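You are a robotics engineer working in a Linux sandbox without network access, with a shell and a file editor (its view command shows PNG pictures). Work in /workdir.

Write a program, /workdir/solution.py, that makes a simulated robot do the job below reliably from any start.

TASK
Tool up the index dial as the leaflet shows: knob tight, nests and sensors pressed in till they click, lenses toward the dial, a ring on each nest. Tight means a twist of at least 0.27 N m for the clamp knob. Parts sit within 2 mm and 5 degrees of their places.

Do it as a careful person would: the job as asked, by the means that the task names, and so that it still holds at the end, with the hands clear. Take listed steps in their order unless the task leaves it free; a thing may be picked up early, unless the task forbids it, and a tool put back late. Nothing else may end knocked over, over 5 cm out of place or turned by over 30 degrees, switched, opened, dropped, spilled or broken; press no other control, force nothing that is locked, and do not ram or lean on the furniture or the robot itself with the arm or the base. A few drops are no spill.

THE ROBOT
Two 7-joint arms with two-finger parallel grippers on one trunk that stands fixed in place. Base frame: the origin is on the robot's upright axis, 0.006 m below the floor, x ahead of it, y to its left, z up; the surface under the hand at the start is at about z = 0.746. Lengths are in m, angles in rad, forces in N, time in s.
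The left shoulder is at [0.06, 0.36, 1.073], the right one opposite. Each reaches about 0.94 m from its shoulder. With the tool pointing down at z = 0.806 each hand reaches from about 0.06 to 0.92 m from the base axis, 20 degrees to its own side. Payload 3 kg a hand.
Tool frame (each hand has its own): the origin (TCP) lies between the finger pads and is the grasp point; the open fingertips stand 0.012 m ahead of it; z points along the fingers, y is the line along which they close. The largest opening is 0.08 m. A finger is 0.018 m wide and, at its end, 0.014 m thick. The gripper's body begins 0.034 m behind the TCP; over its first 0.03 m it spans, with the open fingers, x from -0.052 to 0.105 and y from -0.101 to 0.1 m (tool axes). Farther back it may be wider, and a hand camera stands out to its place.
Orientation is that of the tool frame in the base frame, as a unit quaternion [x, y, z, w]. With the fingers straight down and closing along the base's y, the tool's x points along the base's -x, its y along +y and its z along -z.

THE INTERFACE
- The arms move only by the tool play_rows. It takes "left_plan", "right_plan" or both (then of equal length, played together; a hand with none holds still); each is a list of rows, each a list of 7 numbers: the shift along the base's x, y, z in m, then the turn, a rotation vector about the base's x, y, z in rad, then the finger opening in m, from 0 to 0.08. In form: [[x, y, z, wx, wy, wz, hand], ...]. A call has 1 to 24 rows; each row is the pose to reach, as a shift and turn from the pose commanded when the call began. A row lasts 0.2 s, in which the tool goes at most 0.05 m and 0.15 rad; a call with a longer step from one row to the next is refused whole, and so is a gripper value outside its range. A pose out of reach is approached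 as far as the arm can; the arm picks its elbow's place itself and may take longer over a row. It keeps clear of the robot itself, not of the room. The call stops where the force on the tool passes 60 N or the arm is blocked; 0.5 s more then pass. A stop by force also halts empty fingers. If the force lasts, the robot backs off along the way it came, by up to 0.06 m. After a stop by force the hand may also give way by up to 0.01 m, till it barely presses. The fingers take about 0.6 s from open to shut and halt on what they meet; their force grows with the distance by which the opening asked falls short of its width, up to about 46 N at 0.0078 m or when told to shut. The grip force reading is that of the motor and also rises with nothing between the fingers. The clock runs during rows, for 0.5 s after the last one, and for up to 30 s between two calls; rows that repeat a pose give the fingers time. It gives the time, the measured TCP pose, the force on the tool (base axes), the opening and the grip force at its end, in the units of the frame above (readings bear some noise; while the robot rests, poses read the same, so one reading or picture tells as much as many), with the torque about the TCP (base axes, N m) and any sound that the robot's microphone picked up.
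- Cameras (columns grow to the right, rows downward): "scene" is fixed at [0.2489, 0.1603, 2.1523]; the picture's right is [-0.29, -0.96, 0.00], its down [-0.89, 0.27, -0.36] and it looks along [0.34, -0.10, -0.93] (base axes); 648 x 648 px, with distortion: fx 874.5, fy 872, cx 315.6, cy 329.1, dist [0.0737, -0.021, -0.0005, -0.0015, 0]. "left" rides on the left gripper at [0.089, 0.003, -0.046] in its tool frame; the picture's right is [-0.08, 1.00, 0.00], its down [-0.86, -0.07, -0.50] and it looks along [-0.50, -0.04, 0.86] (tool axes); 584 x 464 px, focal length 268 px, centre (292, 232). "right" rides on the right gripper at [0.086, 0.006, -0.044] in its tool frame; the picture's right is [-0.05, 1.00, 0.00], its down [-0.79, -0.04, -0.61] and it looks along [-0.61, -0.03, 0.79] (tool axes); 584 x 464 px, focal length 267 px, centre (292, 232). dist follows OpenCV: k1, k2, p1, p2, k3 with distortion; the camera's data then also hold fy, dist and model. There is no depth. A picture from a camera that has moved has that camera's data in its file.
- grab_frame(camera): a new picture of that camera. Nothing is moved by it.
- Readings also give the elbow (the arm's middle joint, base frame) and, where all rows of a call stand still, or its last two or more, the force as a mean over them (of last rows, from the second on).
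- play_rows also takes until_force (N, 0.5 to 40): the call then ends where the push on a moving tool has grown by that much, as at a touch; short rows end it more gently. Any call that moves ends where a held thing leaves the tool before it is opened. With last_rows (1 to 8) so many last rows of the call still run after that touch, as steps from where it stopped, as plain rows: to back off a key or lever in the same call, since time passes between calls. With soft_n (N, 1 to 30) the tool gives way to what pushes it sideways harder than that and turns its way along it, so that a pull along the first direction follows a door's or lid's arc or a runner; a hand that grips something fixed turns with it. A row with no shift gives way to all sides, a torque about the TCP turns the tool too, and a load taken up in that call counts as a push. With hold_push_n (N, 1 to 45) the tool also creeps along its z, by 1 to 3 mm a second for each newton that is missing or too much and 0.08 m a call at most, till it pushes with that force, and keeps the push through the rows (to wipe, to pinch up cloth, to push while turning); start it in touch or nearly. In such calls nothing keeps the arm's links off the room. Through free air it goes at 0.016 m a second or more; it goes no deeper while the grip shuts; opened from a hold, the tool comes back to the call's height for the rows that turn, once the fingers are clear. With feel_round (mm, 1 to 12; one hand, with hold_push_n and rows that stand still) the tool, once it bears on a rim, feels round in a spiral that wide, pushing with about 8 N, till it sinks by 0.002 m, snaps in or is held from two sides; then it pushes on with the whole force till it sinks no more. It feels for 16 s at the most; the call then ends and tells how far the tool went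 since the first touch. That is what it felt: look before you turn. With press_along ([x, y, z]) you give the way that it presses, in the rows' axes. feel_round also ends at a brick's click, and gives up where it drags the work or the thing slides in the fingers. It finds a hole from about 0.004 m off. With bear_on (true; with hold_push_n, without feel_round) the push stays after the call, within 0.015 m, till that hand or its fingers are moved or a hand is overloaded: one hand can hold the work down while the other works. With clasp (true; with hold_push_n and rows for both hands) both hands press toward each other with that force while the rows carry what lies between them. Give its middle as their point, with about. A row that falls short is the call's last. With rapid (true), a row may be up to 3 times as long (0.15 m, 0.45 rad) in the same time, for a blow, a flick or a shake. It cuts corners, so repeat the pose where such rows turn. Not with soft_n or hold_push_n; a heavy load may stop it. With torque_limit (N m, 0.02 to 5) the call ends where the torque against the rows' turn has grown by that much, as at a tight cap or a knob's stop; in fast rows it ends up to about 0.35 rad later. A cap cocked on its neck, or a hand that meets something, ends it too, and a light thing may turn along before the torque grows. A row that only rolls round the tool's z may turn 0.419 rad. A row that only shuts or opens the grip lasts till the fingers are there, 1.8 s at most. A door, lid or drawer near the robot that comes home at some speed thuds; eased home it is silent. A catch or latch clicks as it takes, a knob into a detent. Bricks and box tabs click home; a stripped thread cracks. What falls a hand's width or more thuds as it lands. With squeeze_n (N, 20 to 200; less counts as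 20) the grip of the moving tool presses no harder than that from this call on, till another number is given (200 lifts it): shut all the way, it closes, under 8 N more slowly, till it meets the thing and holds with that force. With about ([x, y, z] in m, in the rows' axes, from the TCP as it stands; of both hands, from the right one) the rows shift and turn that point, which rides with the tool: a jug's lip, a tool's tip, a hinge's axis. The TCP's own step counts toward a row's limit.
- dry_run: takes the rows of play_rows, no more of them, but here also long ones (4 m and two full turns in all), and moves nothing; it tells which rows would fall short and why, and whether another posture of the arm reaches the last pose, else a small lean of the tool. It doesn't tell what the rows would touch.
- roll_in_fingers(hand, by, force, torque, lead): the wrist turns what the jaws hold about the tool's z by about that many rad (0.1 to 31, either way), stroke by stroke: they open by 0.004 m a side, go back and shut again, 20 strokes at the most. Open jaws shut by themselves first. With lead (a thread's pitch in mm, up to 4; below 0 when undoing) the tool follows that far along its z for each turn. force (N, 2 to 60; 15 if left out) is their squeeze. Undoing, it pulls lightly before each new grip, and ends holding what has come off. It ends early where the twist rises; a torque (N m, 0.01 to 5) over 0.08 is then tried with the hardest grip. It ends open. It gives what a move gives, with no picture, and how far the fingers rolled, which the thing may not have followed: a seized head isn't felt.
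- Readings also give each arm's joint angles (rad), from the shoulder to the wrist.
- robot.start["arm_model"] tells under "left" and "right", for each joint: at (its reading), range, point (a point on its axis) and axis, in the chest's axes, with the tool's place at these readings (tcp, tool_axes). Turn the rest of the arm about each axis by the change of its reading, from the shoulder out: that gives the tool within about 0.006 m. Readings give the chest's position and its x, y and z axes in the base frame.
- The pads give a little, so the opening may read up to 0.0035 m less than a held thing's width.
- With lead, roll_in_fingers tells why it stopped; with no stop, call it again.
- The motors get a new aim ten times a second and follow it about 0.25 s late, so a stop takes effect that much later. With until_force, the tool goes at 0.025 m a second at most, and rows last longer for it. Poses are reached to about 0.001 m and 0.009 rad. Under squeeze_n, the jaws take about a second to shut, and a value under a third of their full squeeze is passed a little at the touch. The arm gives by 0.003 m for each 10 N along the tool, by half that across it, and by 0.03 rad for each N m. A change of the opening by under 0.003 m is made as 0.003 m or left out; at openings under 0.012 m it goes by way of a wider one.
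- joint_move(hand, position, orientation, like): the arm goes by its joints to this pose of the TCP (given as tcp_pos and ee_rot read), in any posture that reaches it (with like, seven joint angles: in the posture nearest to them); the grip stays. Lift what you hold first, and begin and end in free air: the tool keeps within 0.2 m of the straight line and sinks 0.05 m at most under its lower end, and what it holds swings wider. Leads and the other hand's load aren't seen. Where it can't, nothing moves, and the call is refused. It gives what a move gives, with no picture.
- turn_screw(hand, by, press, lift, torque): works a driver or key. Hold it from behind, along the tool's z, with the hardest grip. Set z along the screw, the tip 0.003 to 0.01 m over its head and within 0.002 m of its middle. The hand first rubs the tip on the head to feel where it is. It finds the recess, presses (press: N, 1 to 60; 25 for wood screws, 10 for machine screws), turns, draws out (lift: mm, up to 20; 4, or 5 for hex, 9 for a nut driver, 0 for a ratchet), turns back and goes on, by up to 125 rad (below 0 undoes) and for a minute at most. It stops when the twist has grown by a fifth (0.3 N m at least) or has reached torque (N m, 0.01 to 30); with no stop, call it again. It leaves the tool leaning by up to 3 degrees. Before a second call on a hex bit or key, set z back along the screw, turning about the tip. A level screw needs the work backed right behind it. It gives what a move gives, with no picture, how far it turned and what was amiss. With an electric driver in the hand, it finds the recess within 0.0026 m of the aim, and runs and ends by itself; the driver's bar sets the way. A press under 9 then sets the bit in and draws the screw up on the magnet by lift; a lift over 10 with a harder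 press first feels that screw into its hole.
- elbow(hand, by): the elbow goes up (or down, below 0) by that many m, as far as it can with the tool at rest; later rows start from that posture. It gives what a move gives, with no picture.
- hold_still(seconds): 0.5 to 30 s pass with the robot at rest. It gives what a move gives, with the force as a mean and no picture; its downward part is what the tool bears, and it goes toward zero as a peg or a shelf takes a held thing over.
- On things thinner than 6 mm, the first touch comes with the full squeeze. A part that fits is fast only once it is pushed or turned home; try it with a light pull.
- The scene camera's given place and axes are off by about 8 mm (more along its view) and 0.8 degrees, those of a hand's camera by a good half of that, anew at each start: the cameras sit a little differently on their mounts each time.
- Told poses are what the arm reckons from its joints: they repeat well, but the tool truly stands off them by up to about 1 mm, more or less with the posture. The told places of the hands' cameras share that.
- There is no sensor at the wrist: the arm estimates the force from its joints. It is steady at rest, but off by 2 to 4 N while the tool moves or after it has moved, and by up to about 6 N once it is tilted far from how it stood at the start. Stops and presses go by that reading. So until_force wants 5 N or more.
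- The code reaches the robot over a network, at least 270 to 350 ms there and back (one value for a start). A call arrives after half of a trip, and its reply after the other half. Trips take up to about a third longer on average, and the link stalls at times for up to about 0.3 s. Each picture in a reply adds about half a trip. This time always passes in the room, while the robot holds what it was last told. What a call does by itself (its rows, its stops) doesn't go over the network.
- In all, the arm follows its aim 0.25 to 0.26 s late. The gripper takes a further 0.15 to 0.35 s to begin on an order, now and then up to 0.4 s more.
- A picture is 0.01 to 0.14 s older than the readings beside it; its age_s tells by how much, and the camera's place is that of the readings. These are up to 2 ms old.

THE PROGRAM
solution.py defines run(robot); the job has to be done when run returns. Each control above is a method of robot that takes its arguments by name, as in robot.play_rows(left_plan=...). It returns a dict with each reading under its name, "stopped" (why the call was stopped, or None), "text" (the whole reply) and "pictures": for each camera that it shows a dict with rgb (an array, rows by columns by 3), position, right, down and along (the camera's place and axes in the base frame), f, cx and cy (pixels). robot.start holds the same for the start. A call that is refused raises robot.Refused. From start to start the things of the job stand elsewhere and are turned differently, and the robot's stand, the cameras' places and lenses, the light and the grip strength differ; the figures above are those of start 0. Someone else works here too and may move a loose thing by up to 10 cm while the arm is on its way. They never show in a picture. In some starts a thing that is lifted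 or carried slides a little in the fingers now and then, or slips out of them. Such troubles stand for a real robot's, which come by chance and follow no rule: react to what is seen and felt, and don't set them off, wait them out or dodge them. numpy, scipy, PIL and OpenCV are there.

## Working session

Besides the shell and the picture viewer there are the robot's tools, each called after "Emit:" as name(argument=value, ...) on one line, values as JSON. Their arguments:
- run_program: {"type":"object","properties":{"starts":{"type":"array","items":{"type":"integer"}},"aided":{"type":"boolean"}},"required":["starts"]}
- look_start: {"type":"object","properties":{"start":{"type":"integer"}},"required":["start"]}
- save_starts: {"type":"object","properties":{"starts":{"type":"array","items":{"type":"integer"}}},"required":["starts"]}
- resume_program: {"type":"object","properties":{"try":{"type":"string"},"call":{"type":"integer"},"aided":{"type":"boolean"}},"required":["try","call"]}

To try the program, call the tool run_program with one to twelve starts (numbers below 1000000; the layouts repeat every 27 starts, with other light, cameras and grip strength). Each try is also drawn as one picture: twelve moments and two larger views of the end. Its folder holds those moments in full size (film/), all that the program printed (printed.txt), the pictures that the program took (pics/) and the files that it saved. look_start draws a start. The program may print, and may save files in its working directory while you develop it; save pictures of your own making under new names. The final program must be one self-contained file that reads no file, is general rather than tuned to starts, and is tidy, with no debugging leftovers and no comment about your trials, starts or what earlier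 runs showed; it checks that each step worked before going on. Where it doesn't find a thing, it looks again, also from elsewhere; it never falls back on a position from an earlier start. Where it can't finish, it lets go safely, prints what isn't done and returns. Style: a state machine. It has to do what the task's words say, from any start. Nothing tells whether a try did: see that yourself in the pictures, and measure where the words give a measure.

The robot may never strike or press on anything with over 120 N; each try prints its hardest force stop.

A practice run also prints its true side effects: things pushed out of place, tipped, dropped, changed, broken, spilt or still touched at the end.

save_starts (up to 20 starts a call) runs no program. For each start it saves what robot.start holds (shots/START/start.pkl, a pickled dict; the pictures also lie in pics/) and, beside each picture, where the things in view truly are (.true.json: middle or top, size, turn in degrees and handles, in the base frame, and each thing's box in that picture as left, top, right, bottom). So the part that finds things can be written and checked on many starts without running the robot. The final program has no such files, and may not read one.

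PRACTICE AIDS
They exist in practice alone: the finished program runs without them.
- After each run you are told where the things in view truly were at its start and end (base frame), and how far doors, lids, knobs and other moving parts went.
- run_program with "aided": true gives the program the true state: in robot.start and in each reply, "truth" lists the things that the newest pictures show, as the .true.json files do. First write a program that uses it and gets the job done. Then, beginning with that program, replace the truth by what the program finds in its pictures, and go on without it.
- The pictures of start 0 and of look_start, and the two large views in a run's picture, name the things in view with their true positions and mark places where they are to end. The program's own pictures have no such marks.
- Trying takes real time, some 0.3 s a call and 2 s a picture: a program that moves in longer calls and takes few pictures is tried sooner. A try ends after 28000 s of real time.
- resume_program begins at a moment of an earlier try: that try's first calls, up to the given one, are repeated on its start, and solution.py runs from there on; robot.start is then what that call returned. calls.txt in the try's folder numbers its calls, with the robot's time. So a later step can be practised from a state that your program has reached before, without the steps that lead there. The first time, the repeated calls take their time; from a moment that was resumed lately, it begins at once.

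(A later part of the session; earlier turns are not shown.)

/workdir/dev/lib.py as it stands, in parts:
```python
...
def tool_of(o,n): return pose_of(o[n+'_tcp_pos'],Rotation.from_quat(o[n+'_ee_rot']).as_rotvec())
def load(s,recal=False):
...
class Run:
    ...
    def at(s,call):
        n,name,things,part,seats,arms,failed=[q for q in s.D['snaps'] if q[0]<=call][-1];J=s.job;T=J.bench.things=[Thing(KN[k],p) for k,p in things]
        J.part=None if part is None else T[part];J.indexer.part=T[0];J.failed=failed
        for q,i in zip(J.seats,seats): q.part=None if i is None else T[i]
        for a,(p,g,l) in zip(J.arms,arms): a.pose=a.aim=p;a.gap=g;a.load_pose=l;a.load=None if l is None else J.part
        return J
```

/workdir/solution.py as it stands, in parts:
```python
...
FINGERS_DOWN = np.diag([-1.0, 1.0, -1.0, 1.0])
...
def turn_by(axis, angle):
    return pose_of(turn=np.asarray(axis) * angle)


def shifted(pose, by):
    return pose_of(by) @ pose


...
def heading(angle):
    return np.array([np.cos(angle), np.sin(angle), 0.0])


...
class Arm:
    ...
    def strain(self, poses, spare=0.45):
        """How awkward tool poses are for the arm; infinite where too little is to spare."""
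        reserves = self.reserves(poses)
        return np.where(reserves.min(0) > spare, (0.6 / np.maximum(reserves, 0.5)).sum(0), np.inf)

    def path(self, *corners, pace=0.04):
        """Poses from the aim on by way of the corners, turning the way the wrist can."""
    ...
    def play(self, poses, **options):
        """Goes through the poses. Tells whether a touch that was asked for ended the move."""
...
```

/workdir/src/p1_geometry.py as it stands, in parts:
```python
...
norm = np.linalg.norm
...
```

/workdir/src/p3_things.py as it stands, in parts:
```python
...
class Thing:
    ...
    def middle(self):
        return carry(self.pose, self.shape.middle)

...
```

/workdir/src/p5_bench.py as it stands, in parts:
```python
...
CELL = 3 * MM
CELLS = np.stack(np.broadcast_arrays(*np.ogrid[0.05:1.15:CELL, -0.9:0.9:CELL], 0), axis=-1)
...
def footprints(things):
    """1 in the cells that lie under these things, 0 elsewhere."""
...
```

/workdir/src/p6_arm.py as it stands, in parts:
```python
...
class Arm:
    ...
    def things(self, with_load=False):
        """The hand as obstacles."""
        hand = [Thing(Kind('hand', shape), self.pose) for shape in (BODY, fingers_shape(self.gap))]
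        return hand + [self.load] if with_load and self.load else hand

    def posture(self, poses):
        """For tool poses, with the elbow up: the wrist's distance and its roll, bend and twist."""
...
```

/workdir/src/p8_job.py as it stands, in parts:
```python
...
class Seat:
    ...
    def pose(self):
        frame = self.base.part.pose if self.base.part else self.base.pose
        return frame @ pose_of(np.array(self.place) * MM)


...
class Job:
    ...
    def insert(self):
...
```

```bash
cd /workdir && mkdir -p dev/exp && cat > dev/exp/e1.py <<'E'

import pickle
def run(robot):
    np.set_printoptions(precision=2,suppress=True,linewidth=200)
    arms=[Arm(robot,'left'),Arm(robot,'right')];log=[]
    seed=int(abs(robot.start['left_tcp_pos'][0])*1e4);rng=np.random.default_rng(seed)
    class R:
        def play_rows(s,**k):
            o=robot.play_rows(**k);log.append({k:v for k,v in o.items() if k not in('pictures','truth')});return o
    for a in arms: a.robot=R()
    def go(a,*g):
        P=a.path(*g)
        for i in range(0,len(P),3): a.play(P[i:i+3])
    for a in arms: go(a,a.parking)
    a=arms[0];n=0
    while n<16:
        p=np.array([rng.uniform(.25,.8),rng.uniform(-.3,.6),rng.uniform(.95,1.05)])
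        if p[0]>.6 and 0: continue
        p[0]=min(p[0],.55)
        g=shifted(turn_by(heading(rng.uniform(0,6.3)),rng.uniform(0,.6))@turn_by(Z,rng.uniform(-3.14,3.14))@FINGERS_DOWN,p)
        if n%4==3: g=a.parking
        if not np.isfinite(a.strain(a.path(g) or [g],.45)).all(): continue
        n+=1
        try: go(a,g)
        except Exception as e: print('trouble',n,log[-1]['text'][-200:]);break
    pickle.dump((robot.start['arm_model'],robot.start['chest position'],log),open('log.pkl','wb'))
E
cat src/p[1-6]*.py dev/exp/e1.py > solution.py
```

```text
(no output)
```

Emit:
run_program(starts=[74,80], aided=true)

```text
start 74: the program ran to its end; ended at 182 s after 119 calls; force stops 0; side effects: none; picture: runs/012_start74/film.png
truly, at the start (base frame, m): dial plate middle [0.535, 0.13, 0.753], turned -105.0 degrees; pull dowel middle [0.456, 0.27, 0.759], turned -168.0 degrees; pull dowel middle [0.375, 0.028, 0.759], turned 10.0 degrees; thick washer middle [0.324, -0.022, 0.744], turned 105.0 degrees; sample ring middle [0.555, -0.239, 0.759], turned -136.0 degrees; sample ring middle [0.615, -0.234, 0.759], turned -86.0 degrees; sample ring middle [0.56, -0.297, 0.759], turned -45.0 degrees; sample ring middle [0.62, -0.292, 0.759], turned 86.0 degrees; sample ring middle [0.564, -0.355, 0.759], turned -159.0 degrees; sample ring middle [0.624, -0.35, 0.759], turned 75.0 degrees; ring sensor middle [0.381, 0.346, 0.748], turned 71.0 degrees; ring sensor middle [0.38, 0.262, 0.748], turned 14.0 degrees; clamp knob middle [0.526, 0.371, 0.754], turned 74.0 degrees; ring nest middle [0.33, -0.074, 0.757], turned -1.0 degrees; ring nest middle [0.406, -0.454, 0.757], turned -99.0 degrees; ring nest middle [0.642, -0.474, 0.757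], turned -110.0 degrees
truly, at the end (base frame, m): dial plate middle [0.535, 0.13, 0.753], turned -105.0 degrees; pull dowel middle [0.456, 0.27, 0.759], turned -168.0 degrees; pull dowel middle [0.375, 0.028, 0.759], turned 10.0 degrees; thick washer middle [0.324, -0.022, 0.744], turned 105.0 degrees; sample ring middle [0.555, -0.239, 0.759], turned -136.0 degrees; sample ring middle [0.615, -0.234, 0.759], turned -86.0 degrees; sample ring middle [0.56, -0.297, 0.759], turned -45.0 degrees; sample ring middle [0.62, -0.292, 0.759], turned 86.0 degrees; sample ring middle [0.564, -0.355, 0.759], turned -159.0 degrees; sample ring middle [0.624, -0.35, 0.759], turned 75.0 degrees; ring sensor middle [0.381, 0.346, 0.748], turned 71.0 degrees; ring sensor middle [0.38, 0.262, 0.748], turned 14.0 degrees; clamp knob middle [0.526, 0.371, 0.754], turned 74.0 degrees; ring nest middle [0.33, -0.074, 0.757], turned -1.0 degrees; ring nest middle [0.406, -0.454, 0.757], turned -99.0 degrees; ring nest middle [0.642, -0.474, 0.757], turned -110.0 degrees

start 80: the simulator could not run this start; take another
```

```bash
cd /workdir && cat runs/012_start74/printed.txt; python - <<'E'
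import sys;sys.path.insert(0,'dev')
from lib import *
M,ch,log=pickle.load(open('runs/012_start74/log.pkl','rb'))
print(M['left']);print(log[-1]['text'])
R=Run('011_start74');a=R.job.arms[0]
for o in log[::2]:
    p=tool_of(o,'left');print(p[:3,3],'lean',p[:2,2],'q',np.array(o['left_joint angles']),'elb',np.array(o['left_elbow'])-a.shoulder,np.ravel(a.posture(p[None])))
E
```

```text
{'at': [0.32236, -0.23126, 0.1206, 2.1588, 0.02915, 1.21248, 0.42865], 'range': [[-2.86234, 2.86234], [-1.72788, 1.72788], [-2.86234, 2.86234], [0.10472, 3.03687], [-2.86234, 2.86234], [-0.57596, 3.12414], [-3.64774, 2.07694]], 'point': [[0.06, 0.36, 0.0], [0.06, 0.36, 0.0], [-0.0087, 0.3829, 0.3076], [0.0638, 0.3483, 0.3264], [0.416, 0.1843, 0.2689], [0.416, 0.1843, 0.2689], [0.496, 0.1476, 0.1619]], 'axis': [[0.0, 0.0, -1.0], [0.3169, 0.9485, 0.0], [0.2173, -0.0726, -0.9734], [0.4256, 0.9045, 0.0276], [-0.8514, 0.39, 0.3507], [0.4165, 0.9091, 0.0003], [-0.0002, -0.0002, 1.0]], 'slides': [False, False, False, False, False, False, False], 'tcp': [0.4961, 0.1477, 0.0619], 'tool_axes': [[-1.0, 0.001, -0.0002], [0.001, 1.0, 0.0002], [0.0002, 0.0002, -1.0]]}
t: 181.8
left_tcp_pos: [0.2798, 0.6178, 1.0727]
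left_ee_rot: [0.002, 1.0, -0.002, 0.002]
left_wrist_force: [-1.2, 1.1, -1.7]
left_torque: [-0.1, -0.06, -0.03]
left_finger_gap: 0.08
left_gripper_force: 0.1
left_joint angles: [0.264, -1.159, -0.904, 2.616, -0.801, 1.504, -0.145]
left_elbow: [-0.1829, 0.4931, 1.2459]
right_tcp_pos: [0.2801, -0.6203, 1.0728]
right_ee_rot: [-0.001, 1.0, 0.0, -0.001]
right_wrist_force: [0.6, -0.4, -0.7]
right_torque: [0.08, 0.03, -0.15]
right_finger_gap: 0.08
right_gripper_force: 0.0
right_joint angles: [-0.344, -0.742, -0.473, 2.67, -0.34, 1.178, -0.572]
right_elbow: [-0.1031, -0.3421, 1.3559]
left joints allow a turn about the tool's z of: [3.665, -3.84]
chest position: [0.0001, -0.0, 1.0729]
chest axes: [[1.0, 0.0, -0.0001], [0.0, 1.0, 0.0002], [0.0001, -0.0002, 1.0]]
[0.45 0.25 1.12] lean [ 0. -0.] q [ 0.26 -0.47  0.02  2.42  0.01  1.19  0.27] elb [-0.07  0.02  0.32] [ 0.41 -0.    1.19  0.27]
[0.36 0.45 1.1 ] lean [ 0. -0.] q [ 0.02 -0.82 -0.28  2.7  -0.21  1.25 -0.1 ] elb [-0.18  0.03  0.27] [ 0.32 -0.    1.23 -0.3 ]
[0.28 0.62 1.07] lean [-0. -0.] q [-0.17 -0.81 -0.62  2.66 -0.46  1.23 -0.46] elb [-0.19  0.02  0.27] [ 0.33 -0.    1.12 -0.87]
[0.28 0.62 1.07] lean [ 0. -0.] q [-0.17 -0.81 -0.62  2.66 -0.46  1.23 -0.46] elb [-0.19  0.02  0.27] [ 0.33 -0.    1.12 -0.87]
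[0.28 0.62 1.07] lean [ 0. -0.] q [-0.17 -0.81 -0.62  2.66 -0.46  1.23 -0.46] elb [-0.19  0.02  0.27] [ 0.33 -0.    1.12 -0.87]
[0.39 0.51 1.02] lean [-0.1  -0.06] q [-0.06 -0.46 -0.35  2.62 -0.15  1.07  0.39] elb [-0.07  0.02  0.32] [ 0.34 -0.01  1.06  0.25]
[0.51 0.4  0.97] lean [-0.19 -0.12] q [ 0.04 -0.04 -0.15  2.35  0.1   1.03  1.18] elb [0.07 0.01 0.32] [ 0.43 -0.11  1.03  1.17]
[0.55 0.36 0.96] lean [-0.21 -0.13] q [ 0.06  0.09 -0.11  2.24  0.15  1.03  1.04] elb [0.11 0.   0.31] [ 0.46 -0.14  1.03  1.05]
[0.54 0.37 0.96] lean [-0.18 -0.1 ] q [ 0.03  0.05 -0.09  2.29  0.12  0.99  0.25] elb [0.1  0.   0.31] [ 0.44 -0.11  1.    0.26]
[0.53 0.39 0.96] lean [-0.16 -0.09] q [ 0.01  0.01 -0.08  2.33  0.09  0.96 -0.54] elb [0.09 0.01 0.32] [ 0.43 -0.09  0.96 -0.53]
[0.52 0.4  0.96] lean [-0.12 -0.07] q [-0.   -0.02 -0.09  2.38  0.07  0.91 -1.33] elb [0.07 0.01 0.32] [ 0.42 -0.07  0.91 -1.33]
[0.51 0.41 0.96] lean [-0.09 -0.05] q [ 0.   -0.06 -0.12  2.43  0.04  0.88 -2.11] elb [0.06 0.01 0.32] [ 0.4  -0.05  0.88 -2.12]
[0.51 0.42 0.96] lean [-0.07 -0.03] q [ 0.02 -0.09 -0.15  2.46  0.01  0.84 -2.77] elb [0.05 0.01 0.32] [ 0.39 -0.03  0.84 -2.78]
[0.52 0.19 0.97] lean [ 0.   -0.04] q [ 0.25 -0.03  0.09  2.39  0.05  0.76 -2.57] elb [ 0.07 -0.03  0.32] [ 0.41 -0.05  0.76 -2.57]
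[ 0.54 -0.04  0.97] lean [ 0.08 -0.05] q [ 0.46  0.29  0.25  1.98 -0.13  0.79 -2.35] elb [ 0.14 -0.09  0.28] [ 0.52  0.03  0.79 -2.42]
[ 0.55 -0.23  0.98] lean [ 0.15 -0.06] q [ 0.72  0.71  0.25  1.32 -0.29  1.   -2.32] elb [ 0.19 -0.19  0.19] [ 0.66  0.1   0.98 -2.41]
[ 0.49 -0.03  1.  ] lean [ 0.12 -0.05] q [ 0.57  0.13  0.18  2.14 -0.1   0.76 -1.76] elb [ 0.09 -0.08  0.3 ] [ 0.48  0.07  0.76 -1.78]
[0.43 0.16 1.02] lean [ 0.08 -0.04] q [ 0.46 -0.39  0.03  2.64  0.01  0.8  -1.31] elb [-0.04  0.02  0.32] [ 0.34  0.01  0.8  -1.3 ]
[0.36 0.36 1.04] lean [ 0.05 -0.02] q [ 0.09 -0.82 -0.1   2.86 -0.06  1.05 -0.98] elb [-0.17  0.02  0.28] [ 0.27 -0.03  1.05 -1.05]
[0.3  0.55 1.07] lean [ 0.01 -0.01] q [-0.37 -0.81 -0.29  2.77 -0.21  1.17 -0.74] elb [-0.17 -0.04  0.27] [ 0.3  -0.02  1.14 -0.95]
[0.33 0.58 1.06] lean [-0.12 -0.12] q [-0.42 -0.52 -0.24  2.56 -0.1   1.26 -0.37] elb [-0.09 -0.02  0.31] [ 0.36 -0.02  1.25 -0.47]
[0.44 0.5  1.04] lean [-0.36 -0.36] q [-0.33 -0.1  -0.11  2.23  0.16  1.51  0.17] elb [0.05 0.03 0.32] [ 0.46 -0.17  1.52  0.17]
[0.46 0.43 1.03] lean [-0.38 -0.4 ] q [-0.25 -0.07 -0.05  2.23  0.27  1.5  -0.07] elb [0.06 0.02 0.32] [ 0.46 -0.27  1.5  -0.07]
[0.47 0.31 1.02] lean [-0.37 -0.4 ] q [-0.11 -0.09  0.05  2.31  0.39  1.38 -0.73] elb [0.05 0.   0.32] [ 0.44 -0.39  1.37 -0.72]
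[0.48 0.2  1.  ] lean [-0.36 -0.4 ] q [ 0.04 -0.02  0.15  2.29  0.51  1.24 -1.4 ] elb [ 0.07 -0.02  0.32] [ 0.44 -0.51  1.24 -1.39]
[0.5  0.08 0.99] lean [-0.34 -0.4 ] q [ 0.14  0.11  0.27  2.17  0.57  1.1  -2.06] elb [ 0.11 -0.04  0.31] [ 0.48 -0.6   1.12 -2.07]
[ 0.51 -0.04  0.97] lean [-0.32 -0.41] q [ 0.21  0.32  0.4   1.97  0.52  0.98 -2.68] elb [ 0.16 -0.07  0.28] [ 0.53 -0.65  1.04 -2.75]
[ 0.52 -0.13  0.96] lean [-0.31 -0.41] q [ 0.27  0.54  0.51  1.74  0.37  0.92 -3.17] elb [ 0.2  -0.1   0.23] [ 0.58 -0.65  1.01 -3.31]
[ 0.52 -0.14  0.97] lean [-0.24 -0.39] q [ 0.4   0.5   0.37  1.73  0.38  0.9  -2.4 ] elb [ 0.19 -0.11  0.24] [ 0.59 -0.59  0.96 -2.51]
[ 0.53 -0.14  0.98] lean [-0.17 -0.35] q [ 0.54  0.48  0.24  1.71  0.36  0.87 -1.63] elb [ 0.18 -0.13  0.24] [ 0.59 -0.5   0.91 -1.69]
[ 0.54 -0.15  0.98] lean [-0.1  -0.32] q [ 0.67  0.47  0.11  1.7   0.34  0.84 -0.84] elb [ 0.16 -0.14  0.25] [ 0.59 -0.4   0.86 -0.87]
[ 0.54 -0.16  0.99] lean [-0.02 -0.28] q [ 0.84  0.47 -0.07  1.69  0.34  0.82 -0.07] elb [ 0.15 -0.16  0.25] [ 0.59 -0.3   0.82 -0.04]
[ 0.55 -0.16  1.  ] lean [ 0.06 -0.25] q [ 0.97  0.48 -0.2   1.67  0.32  0.81  0.71] elb [ 0.14 -0.17  0.24] [ 0.59 -0.19  0.79  0.79]
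[ 0.51 -0.05  1.01] lean [ 0.07 -0.21] q [ 1.    0.17 -0.28  2.08  0.24  0.71  0.86] elb [ 0.09 -0.1   0.3 ] [ 0.5  -0.17  0.7   0.92]
[0.43 0.17 1.03] lean [ 0.05 -0.14] q [ 0.85 -0.43 -0.41  2.62 -0.09  0.81  0.72] elb [-0.02  0.07  0.32] [ 0.35 -0.15  0.82  0.55]
[0.36 0.39 1.05] lean [ 0.03 -0.08] q [ 0.45 -0.97 -0.58  2.82 -0.43  1.2   0.35] elb [-0.18  0.14  0.24] [ 0.28 -0.09  1.11 -0.09]
[0.28 0.62 1.07] lean [ 0. -0.] q [ 0.19 -1.09 -0.87  2.62 -0.74  1.45 -0.2 ] elb [-0.24  0.11  0.2 ] [ 0.33 -0.    1.12 -0.87]
[0.33 0.39 1.03] lean [-0.09 -0.05] q [ 0.5  -0.98 -0.61  2.84 -0.45  1.3   0.14] elb [-0.17  0.15  0.23] [ 0.27 -0.04  1.2  -0.31]
[0.38 0.16 1.  ] lean [-0.17 -0.1 ] q [ 1.05 -0.42 -0.57  2.64 -0.06  0.95  0.25] elb [0.01 0.08 0.32] [ 0.34 -0.21  0.97  0.04]
[ 0.43 -0.03  0.96] lean [-0.23 -0.16] q [ 1.24  0.15 -0.51  2.18  0.43  0.95  0.  ] elb [ 0.08 -0.1   0.3 ] [ 0.47 -0.35  0.92  0.07]
[0.55 0.13 1.04] lean [0.33 0.24] q [ 1.14 -0.06 -0.61  2.27 -0.59  0.83  0.55] elb [ 0.06 -0.02  0.32] [0.45 0.54 0.81 0.5 ]
[0.53 0.28 1.03] lean [0.26 0.18] q [ 1.13 -0.35 -0.89  2.48 -0.74  0.81 -0.33] elb [0.03 0.08 0.31] [ 0.38  0.39  0.67 -0.6 ]
[0.52 0.42 1.02] lean [0.2  0.12] q [ 1.07 -0.62 -1.15  2.51 -0.91  0.91 -1.27] elb [-0.01  0.17  0.28] [ 0.36  0.16  0.62 -1.8 ]
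[0.51 0.52 1.01] lean [0.15 0.08] q [ 1.04 -0.78 -1.3   2.44 -0.97  1.02 -1.92] elb [-0.04  0.22  0.24] [ 0.38  0.04  0.66 -2.57]
[0.43 0.55 1.03] lean [0.1  0.05] q [ 0.67 -0.82 -1.07  2.56 -0.83  1.1  -1.36] elb [-0.12  0.18  0.25] [ 0.35  0.    0.8  -1.98]
[0.36 0.59 1.05] lean [0.05 0.03] q [ 0.34 -0.89 -0.9   2.63 -0.72  1.21 -0.82] elb [-0.18  0.13  0.24] [ 0.33 -0.    0.96 -1.41]
[0.28 0.62 1.07] lean [ 0. -0.] q [ 0.02 -0.94 -0.76  2.65 -0.61  1.32 -0.33] elb [-0.22  0.06  0.24] [ 0.33 -0.    1.13 -0.87]
[0.38 0.59 1.03] lean [ 0.25 -0.08] q [ 0.16 -0.7  -0.88  2.7  -0.43  0.81  0.14] elb [-0.15  0.09  0.28] [ 0.32 -0.32  0.78 -0.39]
[0.43 0.52 1.01] lean [ 0.34 -0.11] q [ 0.34 -0.67 -0.9   2.78 -0.44  0.59  0.06] elb [-0.13  0.11  0.28] [ 0.3  -0.47  0.6  -0.55]
[0.46 0.41 1.01] lean [ 0.35 -0.13] q [ 0.58 -0.7  -0.87  2.83 -0.61  0.54 -0.34] elb [-0.1   0.14  0.28] [ 0.27 -0.4   0.49 -0.98]
[0.48 0.29 1.01] lean [ 0.36 -0.14] q [ 0.91 -0.59 -0.88  2.77 -0.73  0.48 -0.75] elb [-0.03  0.14  0.29] [ 0.29 -0.23  0.37 -1.37]
[0.5  0.17 1.01] lean [ 0.37 -0.16] q [ 1.31 -0.41 -0.99  2.62 -0.75  0.43 -1.28] elb [0.04 0.1  0.31] [ 0.33 -0.03  0.31 -1.83]
[0.53 0.06 1.01] lean [ 0.38 -0.18] q [ 1.94 -0.17 -1.4   2.41 -0.56  0.37 -2.03] elb [0.09 0.01 0.31] [ 0.4   0.18  0.32 -2.33]
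[ 0.55 -0.04  1.01] lean [ 0.39 -0.19] q [ 2.69 -0.42 -1.96  2.11 -0.92  0.58 -2.37] elb [ 0.18 -0.    0.28] [ 0.48  0.27  0.39 -2.82]
[ 0.55 -0.05  1.02] lean [ 0.32 -0.21] q [ 2.71 -0.47 -1.94  2.06 -0.83  0.64 -1.69] elb [0.19 0.   0.27] [ 0.49  0.1   0.46 -2.17]
[ 0.55 -0.07  1.03] lean [ 0.24 -0.23] q [ 2.75 -0.51 -1.94  1.99 -0.73  0.71 -1.01] elb [ 0.2  -0.    0.26] [ 0.51 -0.02  0.56 -1.5 ]
[0.51 0.04 1.03] lean [ 0.21 -0.2 ] q [ 2.02 -0.35 -1.38  2.32 -0.5   0.65 -0.78] elb [0.11 0.05 0.3 ] [ 0.43 -0.07  0.58 -1.18]
[0.42 0.26 1.05] lean [ 0.13 -0.13] q [ 1.12 -0.87 -0.85  2.71 -0.67  1.01 -0.32] elb [-0.03  0.21  0.25] [ 0.31 -0.13  0.83 -0.92]
[0.34 0.47 1.06] lean [ 0.06 -0.05] q [ 0.5  -1.2  -0.79  2.77 -0.7   1.4  -0.2 ] elb [-0.21  0.18  0.17] [ 0.28 -0.08  1.13 -0.89]
[0.28 0.62 1.07] lean [ 0. -0.] q [ 0.26 -1.16 -0.9   2.62 -0.8   1.5  -0.14] elb [-0.24  0.13  0.17] [ 0.33 -0.01  1.12 -0.87]
```

```bash
cd /workdir && grep -v "stops so far: ., the hardest at 60 N$" runs/011_start79/log.txt | awk -F'[][ ]' '$2>=470 && $2<=512' | cut -c1-250; python - <<'E'
import sys;sys.path.insert(0,'dev')
from lib import *
R=Run('011_start79');J=R.at(511)
for a in J.arms: print(a.name,a.pose[:3,3],a.pose[:3,2],a.pose[:3,0],a.parking[:3,3])
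E
```

```text
[474 1182s]    push_down  rel [ 1.3 -0.2  0.3] lag [ 2. -0. 15.] F [-4.4 -1.6 37.5] gap 25.3
[475 1183s]    ease_off  rel [ 1.3 -0.3  0.3] lag [0.1 0.  0. ] F [0.7 1.2 0.3] gap 25.3
[477 1186s] == check nest cpu 103
[478 1186s]    base_shift dial plate v[95] share 0.65 col 0.87 moved [0.2 0.1 0.1] [0. 0. 0.] est-true [0.  0.1 0. ] tilt 0.0/0
[478 1186s]    is_seated nest v[95] share 0.48 col 0.94 moved [ 0.7 -0.4  0.6] [-0.2  0.2  0. ] 
[478 1186s] == choose  cpu 103
[478 1186s]    nest at [ 419.1 -402.2  759.8] tilt 0: right insert w22 c0.9 tcp [ 0.   2.3 37.7] lean 15,15 open 42 to [548.6 -33.5 806.9]
[478 1186s] == study nest cpu 104
[486 1209s] == choose nest cpu 104
[486 1209s]    nest at [ 419.3 -402.6  760.1] tilt 0: right insert w22 c0.9 tcp [-1.6 -1.6 37.7] lean 15,15 open 42 to [548.6 -33.5 806.9]
[486 1209s] == pick nest cpu 105
[491 1223s]    confirm_part nest v[99] share 0.56 col 0.98 moved [-0.3 -0.1  0.1] [-0.  0. -0.] 
[493 1230s]    feel_to False  lag [ 0.3  0.1 -0.3] F [ 0.2  0.3 -0.3] gap 42.2
[494 1232s] !! TROUBLE Trouble('the right hand did not get hold of the nest')
[494 1232s] == recover nest cpu 105
[497 1237s] == search nest cpu 105
[509 1264s]    stock 24 z 0.7429
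[509 1264s] == choose  cpu 108
[509 1264s]    nest at [ 322.7 -400.   759.9] tilt 0: left insert w22 c0.9 tcp [-0.  -2.3 37.7] lean 15,15 open 42 to [548.6 -33.5 806.9]
[509 1264s] == study nest cpu 109
[511 1274s] !! TROUBLE Refused('row 1 steps farther than a row can; nothing moved')
[511 1274s] == recover nest cpu 109
left [ 0.32 -0.39  0.85] [ 0.16 -0.09 -0.98] [ 0.98 -0.07  0.17] [0.28 0.62 1.07]
right [ 0.28 -0.62  1.07] [ 0.  0. -1.] [-1.  0. -0.] [ 0.28 -0.62  1.07]
```

```bash
cd /workdir && sed 's/ | stops so far.*//' runs/011_start79/log.txt | grep -v "stops so far" | grep -n -A14 "== insert dowel" | cut -c1-230 | head -60
```

```text
51:[105 295s] == insert dowel cpu 76
52-[108 301s]    refit_load dowel v[33] share 0.62 col 0.97 moved [ 0.3 -0.1  0.1] [-0.  -0.1  0. ] est-true [0.3 0.6 0. ] tilt 0.1/1
53-[108 301s]    load best 0.75 off plan [0.4 0.1] est-true [0.3 0.6 0. ] tilt 0.1/1
54-[108 301s]    base_shift dial plate v[33] share 0.69 col 0.94 moved [ 0.6  0.4 -0.1] [-0.  -0.   0.1] est-true [ 0.5  0.4 -0.1] tilt 0.0/0
55-[110 305s]    feel_to True rel [ 1.   0.3 15. ] lag [ 0.3 -0.2 -0. ] F [ 1.2  0.8 -0.8] gap 12.8
56-[120 316s] !! TROUBLE Trouble('the left arm stopped short: stopped in row 1 (left hand): the force on the tool passed its limit at 60 N (the readings are from after the stop); the commanded pose is now the measured one')
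57-[120 316s] == recover dowel cpu 76
58-[123 321s] == look_at_load dowel cpu 76
59-[124 321s]    refit_load dowel v[34] share 0.26 col 0.92 moved [0.2 0.1 0. ] [ 0.  -0.1 -0. ] est-true [ 2.4 -0.5 -5.7] tilt 0.9/3
60-[124 321s]    load best 0.63 off plan [2.8 5.9] est-true [ 2.6 -0.4 -2.6] tilt 5.1/3
61-[124 321s] == choose dowel cpu 76
62-[124 321s]    dowel at [529.6   3.6 881.4] tilt 5: left insert w14 c0.0 tcp [-0.  -1.4 35.1] lean -,9 open 0 to [527.8   3.4 796.9]
63:[124 321s] == insert dowel cpu 76
64-[127 329s]    refit_load dowel v[35] share 0.29 col 0.98 moved [ 1.   0.  -0.4] [ 0. -0.  0.] est-true [-2.1 -0.4 -1.2] tilt 0.2/2
65-[127 329s]    load best 0.46 off plan [1.5 0.9] est-true [-2.  -0.1 -1.9] tilt 0.9/2
66-[127 329s]    base_shift dial plate v[35] share 0.34 col 0.95 moved [-1.3 -0.3  1.6] [-0.  -0.  -0.2] est-true [-1.5 -0.3 -2.5] tilt 0.0/3
67-[129 332s]    feel_to True rel [-0.7 -0.  14.7] lag [0.6 0.5 0. ] F [-0.4  1.2 -1.2] gap 12.8
68-[138 342s]    push_down  rel [-0.9  0.4 -2.2] lag [ 1.2 -1.9 12.8] F [ 0.1  1.7 27.3] gap 12.8
69-[139 344s]    ease_off  rel [-1.   0.5 -2.2] lag [ 0.2 -0.1  0. ] F [-0.4  2.4 -0.8] gap 12.8
70-[141 346s] == press dowel cpu 76
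71-[145 357s]    feel_to True rel [ 0.4  0.2 50.4] lag [0.4 0.3 0. ] F [-1.7  0.3  1.8] gap 0.0
72-[152 364s]    push_down  rel [ 0.4  0.2 50.2] lag [ 3.4 -2.5 20.2] F [-5.1  5.4 43.3] gap 0.0
73-[153 366s]    ease_off  rel [ 0.3  0.2 50.3] lag [-0.1  0.   0.1] F [-0.5  0.2  0.9] gap 0.0
74-[154 367s] == check dowel cpu 76
75-[155 367s]    base_shift dial plate v[36] share 0.63 col 0.96 moved [ 0.5  0.1 -0. ] [-0.  -0.   0.5] est-true [ 0.3  0.1 -0.1] tilt 0.0/0
76-[155 367s]    is_seated dowel v[36] share 0.66 col 0.98 moved [-0.  -0.1 -0.1] [-0.1 -0.1 -0. ] est-true [ 0.3 -0.3 -0.2] tilt 0.2/0
77-[155 367s] == choose  cpu 76
--
83:[164 391s] == insert dowel cpu 77
84-[166 396s]    refit_load dowel v[38] share 0.68 col 0.80 moved [ 0.1 -0.1 -0. ] [ 0.1  0.  -0. ] est-true [-1.2  0.5  0.3] tilt 0.2/1
85-[166 396s]    load best 0.82 off plan [0.5 0.1] est-true [-1.2  0.5  0.3] tilt 0.2/1
86-[166 396s]    base_shift dial plate v[38] share 0.66 col 1.00 moved [-0.  -0.1 -0.4] [-0.   0.   0.6] est-true [-0.2 -0.1 -0.4] tilt 0.0/0
87-[168 399s]    feel_to True rel [ 0.1 -0.3 15.7] lag [0.  0.3 0. ] F [1.5 0.2 0.3] gap 12.8
88-[170 402s]    push_down  rel [ 0.2 -0.  13.6] lag [0.3 0.9 4.5] F [0.  0.4 9.7] gap 12.8
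89-[171 403s]    feel_to True rel [ 0.2 -0.2 12.9] lag [0.4 0.8 0. ] F [0.2 0.8 0.8] gap 12.8
90-[179 412s]    push_down  rel [ 0.4 -0.   7.3] lag [ 3.3  2.8 19.1] F [-3.2 -3.4 45.6] gap 13.0
91-[180 413s]    ease_off  rel [0.2 0.  7.3] lag [0.1 0.2 0. ] F [0.7 3.1 0.6] gap 13.0
92-[182 416s] == press dowel cpu 78
93-[185 423s]    feel_to True rel [ 0.3 -0.2 57.8] lag [ 0.3 -0.2 -0. ] F [0.7 1.6 1.1] gap 0.0
94-[191 429s]    push_down  rel [ 1.2  1.5 58. ] lag [ 2.7  2.4 19.2] F [-4.2 -4.1 44.1] gap 0.0
95-[192 430s]    ease_off  rel [ 0.6  1.2 57.9] lag [-0.6 -0.3 -0.1] F [0.8 1.  1.1] gap 0.0
96-[193 431s] == check dowel cpu 78
97-[194 431s]    base_shift dial plate v[39] share 0.60 col 0.92 moved [-0.  -0.1 -0.3] [ 0.  -0.   0.6] est-true [-0.2 -0.1 -0.4] tilt 0.0/0
```

```bash
cd /workdir && sed 's/ | stops so far.*//' runs/011_start80/log.txt | grep -v "stops so far" | awk -F'[][ ]' '$2>=60 && $2<=184' | cut -c1-220; sed 's/ | stops so far.*//' runs/011_start79/log.txt | grep -v "stops so far" | awk -F'[][ ]' '$2==194' | cut -c1-220
```

```text
[66 188s] == choose dowel cpu 48
[66 188s]    dowel at [423.4  31.3 749.5] tilt 0: right insert w14 c0.5 tcp [-0.7  0.4 37.9] lean 15,15 open 34 to [574.9 -41.7 784.5]
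[66 188s] == pick dowel cpu 49
[71 203s]    confirm_part dowel v[24] share 0.69 col 0.97 moved [ 0.3  0.2 -0. ] [ 0.  -0.   0.1] est-true [-0.3 -0.5  0.5] tilt 0.0/0
[73 209s]    feel_to False  lag [ 0.1  0.3 -0.2] F [-1.   0.3 -0.4] gap 33.6
[74 210s]    grip   lag [0.3 0.3 0. ] F [-0.9  0.3 -0.3] gap 12.6
[75 212s] == insert dowel cpu 49
[78 219s]    refit_load dowel v[25] share 0.57 col 0.97 moved [ 0.3 -0.2  0.1] [-0.   0.1  0. ] est-true [-0.   0.5 -0.3] tilt 0.1/0
[78 219s]    load best 0.68 off plan [0.2 0.2] est-true [-0.   0.5 -0.3] tilt 0.1/0
[78 219s]    base_shift dial plate v[25] share 0.68 col 0.89 moved [ 0.3  0.2 -0.4] [ 0.  -0.   0.1] est-true [-0.8 -0.5 -0.9] tilt 0.0/0
[80 222s]    feel_to True rel [ 0.9  0.5 13. ] lag [ 0.8  0.3 -0. ] F [0.7 0.  0.5] gap 12.6
[92 236s]    push_down  rel [ 1.   0.6 -0.2] lag [ 4.3  2.7 20.9] F [-4.6 -2.4 44.1] gap 12.6
[93 237s]    ease_off  rel [ 0.9  0.6 -0.1] lag [0.2 0.  0.1] F [0.8 0.2 0.8] gap 12.6
[95 240s] == press dowel cpu 50
[98 246s] !! TROUBLE Trouble('the right arm stopped short: stopped in row 12 (right hand): the force on the tool passed its limit at 60 N (the readings are from after the stop); the commanded pose is now the measured one
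[98 246s] == recover dowel cpu 50
[101 251s] == search dowel cpu 50
[114 288s]    stock 24 z 0.7305
[114 288s] == choose  cpu 52
[114 288s]    dowel at [443.2 314.7 750. ] tilt 0: left insert w14 c1.0 tcp [ 4.5  0.  42.8] lean 30,30 open 34 to [574.9 -41.7 784.5]
[114 288s] == study dowel cpu 61
[124 329s] == choose dowel cpu 62
[124 329s]    dowel at [443.6 314.5 749.7] tilt 0: left insert w14 c1.0 tcp [-3.9 -2.3 42.8] lean 30,30 open 34 to [574.9 -41.7 784.5]
[124 329s] == pick dowel cpu 72
[129 354s]    confirm_part dowel v[33] share 0.34 col 0.19 moved [0.1 0.1 0. ] [-0.  0.  0.] est-true [-0.3 -0.4  0.7] tilt 0.0/0
[129 354s] !! TROUBLE Trouble('the dowel is not where it was')
[129 354s] == recover dowel cpu 72
[131 358s] == search dowel cpu 72
[143 388s]    stock 24 z 0.7305
[143 388s] == choose  cpu 74
[143 388s]    dowel at [582.6 -59.3 800.3] tilt 0: left insert w14 c0.5 tcp [ 0.  0. 38.] lean 0,0 open 34 to [574.9 -41.7 784.5]
[143 388s] == study dowel cpu 75
[150 408s] !! TROUBLE Trouble('the dowel is not where it was')
[150 408s] == recover dowel cpu 75
[152 412s] == search dowel cpu 75
[162 442s]    stock 24 z 0.7305
[162 442s] == choose  cpu 77
[162 442s]    dowel at [446.8 303.7 759.2] tilt 47: left insert w14 c0.5 tcp [ 0.7 -0.2 37.9] lean 33,15 open 34 to [574.9 -41.7 784.5]
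[162 442s] == study dowel cpu 81
[171 470s] !! TROUBLE Trouble('the dowel is not where it was')
[171 470s] == recover dowel cpu 81
[173 474s] == search dowel cpu 81
[183 501s]    stock 24 z 0.7305
[183 501s] == choose  cpu 82
[183 501s]    dowel at [575.  -38.3 802.4] tilt 0: left insert w14 c0.5 tcp [ 0.  0. 38.] lean 0,0 open 34 to [574.9 -41.7 784.5]
[183 501s] == study dowel cpu 83
[184 506s]    >> play_rows left hand out of reach, approached as far as the arm can: row 13 (row 13: joint 1 at its end (1 is at the shoulder); short by 0.019 m and 0.07 rad)
[184 506s] !! TROUBLE Trouble('the left arm stopped short: None')
[184 506s] == recover dowel cpu 83
[194 431s]    base_shift dial plate v[39] share 0.60 col 0.92 moved [-0.  -0.1 -0.3] [ 0.  -0.   0.6] est-true [-0.2 -0.1 -0.4] tilt 0.0/0
[194 431s]    is_seated dowel v[39] share 0.34 col 0.97 moved [0.3 0.2 1. ] [-0.1  0.6 -0. ] est-true [-0.8 -0.7 -6.4] tilt 0.6/2
[194 431s] == choose  cpu 78
[194 431s]    washer at [653.9 434.9 747.1] tilt 0: left insert w34 c1.0 tcp [ 0.  0. 16.] lean 0,0 open 54 to [487.9   5.  832.9]
[194 431s] == study washer cpu 78
```

```bash
cd /workdir && for s in 58 74; do sed 's/ | stops so far.*//' runs/011_start$s/log.txt | grep -v "stops so far" | grep  "== insert\|== press\|rel \|screw" | grep -v ease_off | cut -c1-130; done | head -90
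```

```text
[61 171s] == insert dial plate cpu 47
[65 182s]    feel_to True rel [ 0.5 -0.7 -0.2] lag [ 0.5 -0.3  0. ] F [ 0.9  0.4 -3.4] gap 43.5
[69 186s]    push_down  rel [ 0.6 -1.  -0.8] lag [ 0.7 -0.6  9.7] F [-0.8  1.3 20.5] gap 43.5
[97 258s] == insert dowel cpu 52
[101 266s]    feel_to True rel [-0.2 -0.3  8.5] lag [-0.2  0.2  0. ] F [ 1.3 -0.4 -1.2] gap 12.2
[111 275s]    push_down  rel [0.3 0.2 0.1] lag [ 4.5 -2.3 21. ] F [-5.2  4.4 43.6] gap 12.2
[114 279s] == press dowel cpu 52
[117 285s]    feel_to True rel [ 0.5 -0.  50.6] lag [0.6 0.  0. ] F [ 0.1 -0.5 -0.3] gap 0.0
[126 294s]    push_down  rel [ 0.2  0.1 50.1] lag [ 5.3 -2.8 22.9] F [-2.4  0.7 43.4] gap 0.0
[143 332s] == insert dowel cpu 56
[148 343s]    feel_to True rel [-0.1 -0.5  9. ] lag [-0.1 -0.2 -0. ] F [-0.2 -1.5 -0.3] gap 12.6
[158 353s]    push_down  rel [ 0.4 -0.6  0.5] lag [ 3.   1.9 21.9] F [-5.2 -4.6 45.7] gap 12.6
[161 357s] == press dowel cpu 56
[164 365s]    feel_to True rel [-0.2 -0.5 50.1] lag [-0.2 -0.5 -0. ] F [-1.5 -0.1  1.3] gap 0.0
[171 372s]    push_down  rel [-0.2 -0.5 50. ] lag [ 2.4  1.9 20.6] F [-4.9 -2.9 43.6] gap 0.0
[189 412s] == insert washer cpu 57
[193 421s]    feel_to True rel [ 0.5  0.  -0. ] lag [0.4 0.3 0. ] F [ 0.8 -0.3 -1. ] gap 32.7
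[197 425s]    push_down  rel [ 0.4 -0.  -0.1] lag [ 1.2 -0.4 10. ] F [-4.5  1.7 20. ] gap 32.7
[208 442s] == insert knob cpu 58
[212 449s]    feel_to True rel [-0.  -0.1  7.1] lag [-0.1  0.4  0. ] F [ 2.  -0.7 -0.5] gap 37.0
[214 451s]    push_down  rel [-0.  -0.1  7.1] lag [-0.   0.4  4.2] F [-1.6  1.5  9.4] gap 37.0
[216 522s]    screw_on False rel [-0.1 -0.7 27.7] lag [0. 0. 0.] F [ 0.8 -2.5 -0.9] gap 57.7
[217 592s]    screw_on False rel [-1.   0.6 25.5] lag [0. 0. 0.] F [ 0.2 -2.2 -2.1] gap 57.7
[218 632s]    screw_on True rel [ 1.   0.2 25. ] lag [0. 0. 0.] F [-0.3 -1.  -0.5] gap 57.7
[279 767s] == insert sensor cpu 66
[285 783s]    feel_to True rel [0.1 0.3 0.9] lag [0.1 0.5 0. ] F [0.  1.  0.8] gap 23.0
[285 783s]    push_down  rel [0.1 0.3 0.9] lag [0.1 0.5 0. ] F [0.  1.  0.8] gap 23.0
[331 869s] == insert sensor cpu 70
[337 884s]    feel_to True rel [0.5 0.3 0.1] lag [ 0.4 -0.1 -0. ] F [ 1.1 -1.3 -0.7] gap 23.0
[337 884s]    push_down  rel [0.5 0.3 0.1] lag [ 0.4 -0.1 -0. ] F [ 1.1 -1.3 -0.7] gap 23.0
[357 926s] == insert nest cpu 74
[361 933s]    feel_to True rel [-0.  -0.2  3.4] lag [ 0.1 -0.1 -0. ] F [-1.7  0.   0.9] gap 19.8
[368 940s]    push_down  rel [-0.4 -0.8  1.7] lag [ 1.9  0.7 21.4] F [-8.2 -6.6 38.3] gap 19.8
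[388 985s] == insert nest cpu 77
[392 993s]    feel_to True rel [-0.3  0.1  1.5] lag [-0.7  0.3  0. ] F [-0.5 -1.1 -1.9] gap 25.1
[398 999s]    push_down  rel [-0.4  0.5  0.3] lag [ 2.4 -0.2 18.6] F [-8.5  3.4 34.8] gap 25.1
[421 1058s] == insert nest cpu 83
[426 1068s]    feel_to True rel [-0.8 -0.9  6.9] lag [-0.  -0.4  0. ] F [-1.7 -0.2 -2.5] gap 19.8
[427 1069s]    push_down  rel [-0.7 -1.   4.2] lag [ 0.1 -0.4  0.6] F [-0.8 -2.  -0.6] gap 19.8
[428 1071s]    feel_to True rel [-0.8 -1.   3.1] lag [-0.  -0.5  0. ] F [-1.1 -0.1 -0.7] gap 19.8
[435 1078s]    push_down  rel [-0.6 -1.3  1.5] lag [ 2.5  1.8 21.5] F [-7.1 -5.9 45.2] gap 19.8
[453 1118s] == insert nest cpu 88
[457 1126s]    feel_to True rel [-0.3 -0.4  2.3] lag [-0.  -0.4  0. ] F [-0.5 -0.3  0.7] gap 24.6
[463 1132s]    push_down  rel [-0.2 -0.4  0.6] lag [ 2.1  0.7 18.1] F [-7.1 -6.2 42.2] gap 24.6
[484 1182s] == insert nest cpu 93
[489 1191s]    feel_to True rel [0.4 0.2 1.6] lag [-0.1  0.5 -0. ] F [ 0.4 -2.1 -1.8] gap 24.6
[496 1198s]    push_down  rel [0.6 0.3 0.1] lag [ 2.4 -1.7 21.6] F [-4.9  5.3 40.4] gap 23.9
[517 1247s] == insert nest cpu 96
[522 1257s]    feel_to True rel [ 2. -0.  2.] lag [1.6 0.8 0. ] F [ 2.2 -1.2 -0.8] gap 19.6
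[528 1263s]    push_down  rel [2.  0.1 0.5] lag [ 3.  -0.8 18.3] F [-6.2  3.5 34.1] gap 19.6
[541 1290s] == insert ring cpu 97
[545 1298s]    feel_to True rel [-0.   0.5  1.1] lag [ 0.3  0.4 -0. ] F [-1.2 -0.1  0.6] gap 30.6
[550 1303s]    push_down  rel [0.1 0.4 1.1] lag [1.  0.9 9.6] F [-4.5 -2.9 18.3] gap 30.6
[561 1321s] == insert ring cpu 98
[565 1329s]    feel_to True rel [-0.9  0.1  9.5] lag [-0.6  0.1 -0. ] F [-1.9 -0.4  0.6] gap 30.6
[568 1332s]    push_down  rel [-0.5 -0.1  1. ] lag [0.3 0.1 0.1] F [-1.   0.4  1.3] gap 30.6
[569 1333s]    feel_to True rel [-0.7 -0.1  1. ] lag [0.1 0.2 0. ] F [-1.1  0.2 -0.2] gap 30.6
[574 1338s]    push_down  rel [-0.6 -0.1  1. ] lag [1.2 0.6 9.6] F [-5.1 -3.3 18.1] gap 30.6
[585 1358s] == insert ring cpu 99
[590 1367s]    feel_to True rel [-0.6 -0.1  9.3] lag [-0.   0.1  0. ] F [-0.4 -0.5  0.6] gap 30.4
[593 1370s]    push_down  rel [-0.5 -0.6  8.9] lag [0.6 0.2 8. ] F [-5.4 -5.8 17.3] gap 30.4
[595 1376s]    feel_round  rel [-0.7 -0.7  0.7] lag [0. 0. 0.] F [-0.7  0.   0.7] gap 30.4
[596 1377s]    feel_to True rel [-0.5 -0.6  0.7] lag [0.2 0.1 0. ] F [-0.8 -0.4  0.1] gap 30.4
[602 1383s]    push_down  rel [-0.5 -0.6  0.7] lag [1.5 1.3 9.8] F [-1.8 -2.9 19. ] gap 30.4
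[613 1401s] == insert ring cpu 100
[617 1409s]    feel_to True rel [ 0.4 -0.7  8.9] lag [ 0.5 -0.4 -0. ] F [-2.  -0.2 -0.3] gap 30.8
[619 1411s]    push_down  rel [-0.4 -0.3  2. ] lag [-0.3  0.2 -0.3] F [-1.5 -1.5  1. ] gap 30.8
[620 1412s]    feel_to True rel [-0.3 -0.4  0.7] lag [-0.2  0.1  0. ] F [-1.3 -0.9  1.4] gap 30.8
[623 1415s]    push_down  rel [-0.3 -0.4  0.7] lag [0.3 0.6 7. ] F [-6.6 -4.9 18.2] gap 30.8
[634 1432s] == insert ring cpu 101
[638 1439s]    feel_to True rel [-0.   0.   9.6] lag [0.1 0.1 0. ] F [-0.9 -0.2  0.2] gap 30.4
[640 1441s]    push_down  rel [ 0.5 -0.   3.3] lag [0.6 0.  0.3] F [-1.  -0.1  0.4] gap 30.4
[641 1442s]    feel_to True rel [0.2 0.  1.6] lag [0.3 0.1 0. ] F [-0.9  0.3  0.7] gap 30.4
[644 1445s]    push_down  rel [0.4 0.1 1.6] lag [0.6 0.1 8. ] F [-4.2 -1.7 17.8] gap 30.4
[655 1463s] == insert ring cpu 102
[659 1471s]    feel_to True rel [ 0.5 -0.1  1.5] lag [ 0.6  0.1 -0. ] F [-1.8 -1.5  0.5] gap 30.1
[664 1476s]    push_down  rel [ 0.5 -0.2  1.5] lag [ 1.8  0.7 10. ] F [-2.6 -2.9 17.9] gap 30.1
[46 137s] == insert dial plate cpu 42
[50 148s]    feel_to True rel [0.4 0.5 0.7] lag [ 0.4  0.2 -0. ] F [ 0.8  1.7 -2. ] gap 43.8
[53 151s]    push_down  rel [0.6 0.6 0.5] lag [0.8 0.7 6.9] F [ 1.7  1.4 13. ] gap 43.8
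[77 207s] == insert dowel cpu 47
[81 215s]    feel_to True rel [ 0.9  0.3 13.5] lag [ 0.5 -0.2  0. ] F [1.5 0.4 0.8] gap 12.8
[89 223s]    push_down  rel [ 2.3  0.8 -3.3] lag [2.  1.1 9.6] F [-1.1 -3.5 27. ] gap 13.0
[92 227s] == press dowel cpu 47
[95 233s]    feel_to True rel [ 1.1 -0.4 50.2] lag [ 1.1 -0.4  0. ] F [ 0.6  0.8 -0.5] gap 0.0
[101 240s]    push_down  rel [ 0.8 -0.3 49.9] lag [ 2.5  2.5 14.8] F [-2.6 -2.8 44.2] gap 0.0
[111 258s] == insert dowel cpu 48
[115 266s]    feel_to True rel [ 0.  -0.3 16.7] lag [-0.4 -0.4 -0. ] F [ 1.7 -0.1 -0.2] gap 12.8
[117 268s]    push_down  rel [-0.   0.7 13.9] lag [-0.3  0.7  3.7] F [0.4 0.  8.2] gap 12.8
[118 269s]    feel_to True rel [-0.2  0.7 13.7] lag [-0.4  0.7  0. ] F [ 0.4 -0.5  0.9] gap 12.8
```

```bash
cd /workdir && python - <<'E'
import sys;sys.path.insert(0,'dev')
from lib import *
R=Run('011_start74');J=R.at(45);B=J.bench
free=np.minimum(cv2.distanceTransform(np.uint8(1-footprints(B.things)),cv2.DIST_L2,3)*CELL,B.inland+.05)
free[CELLS[...,0]>.75]=0
print(B.height,[(t.kind.name,t.middle.round(2).tolist()) for t in B.things[:6]])
for i in range(8):
    k=free.argmax();p=CELLS.reshape(-1,3)[k];print(p,free.max());free[norm(CELLS-p,axis=2)<.15]=0
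E
```

```text
0.740226485559999 [('indexer', [0.5, -0.08, 0.8]), ('dial plate', [0.53, 0.13, 0.75]), ('leaflet', [0.78, -0.04, 0.87]), ('ring tray', [0.59, -0.29, 0.75]), ('nest tray', [0.42, -0.27, 0.75]), ('rack', [0.34, 0.19, 0.76])]
[0.75 0.41 0.  ] 0.21097785
[ 0.5 -0.6  0. ] 0.16086133
[ 0.75 -0.6   0.  ] 0.14129075
[0.61 0.49 0.  ] 0.13022
[0.42 0.48 0.  ] 0.127355
[0.64 0.31 0.  ] 0.11329382
[ 0.75 -0.43  0.  ] 0.099242695
[0.29 0.41 0.  ] 0.091132216
```

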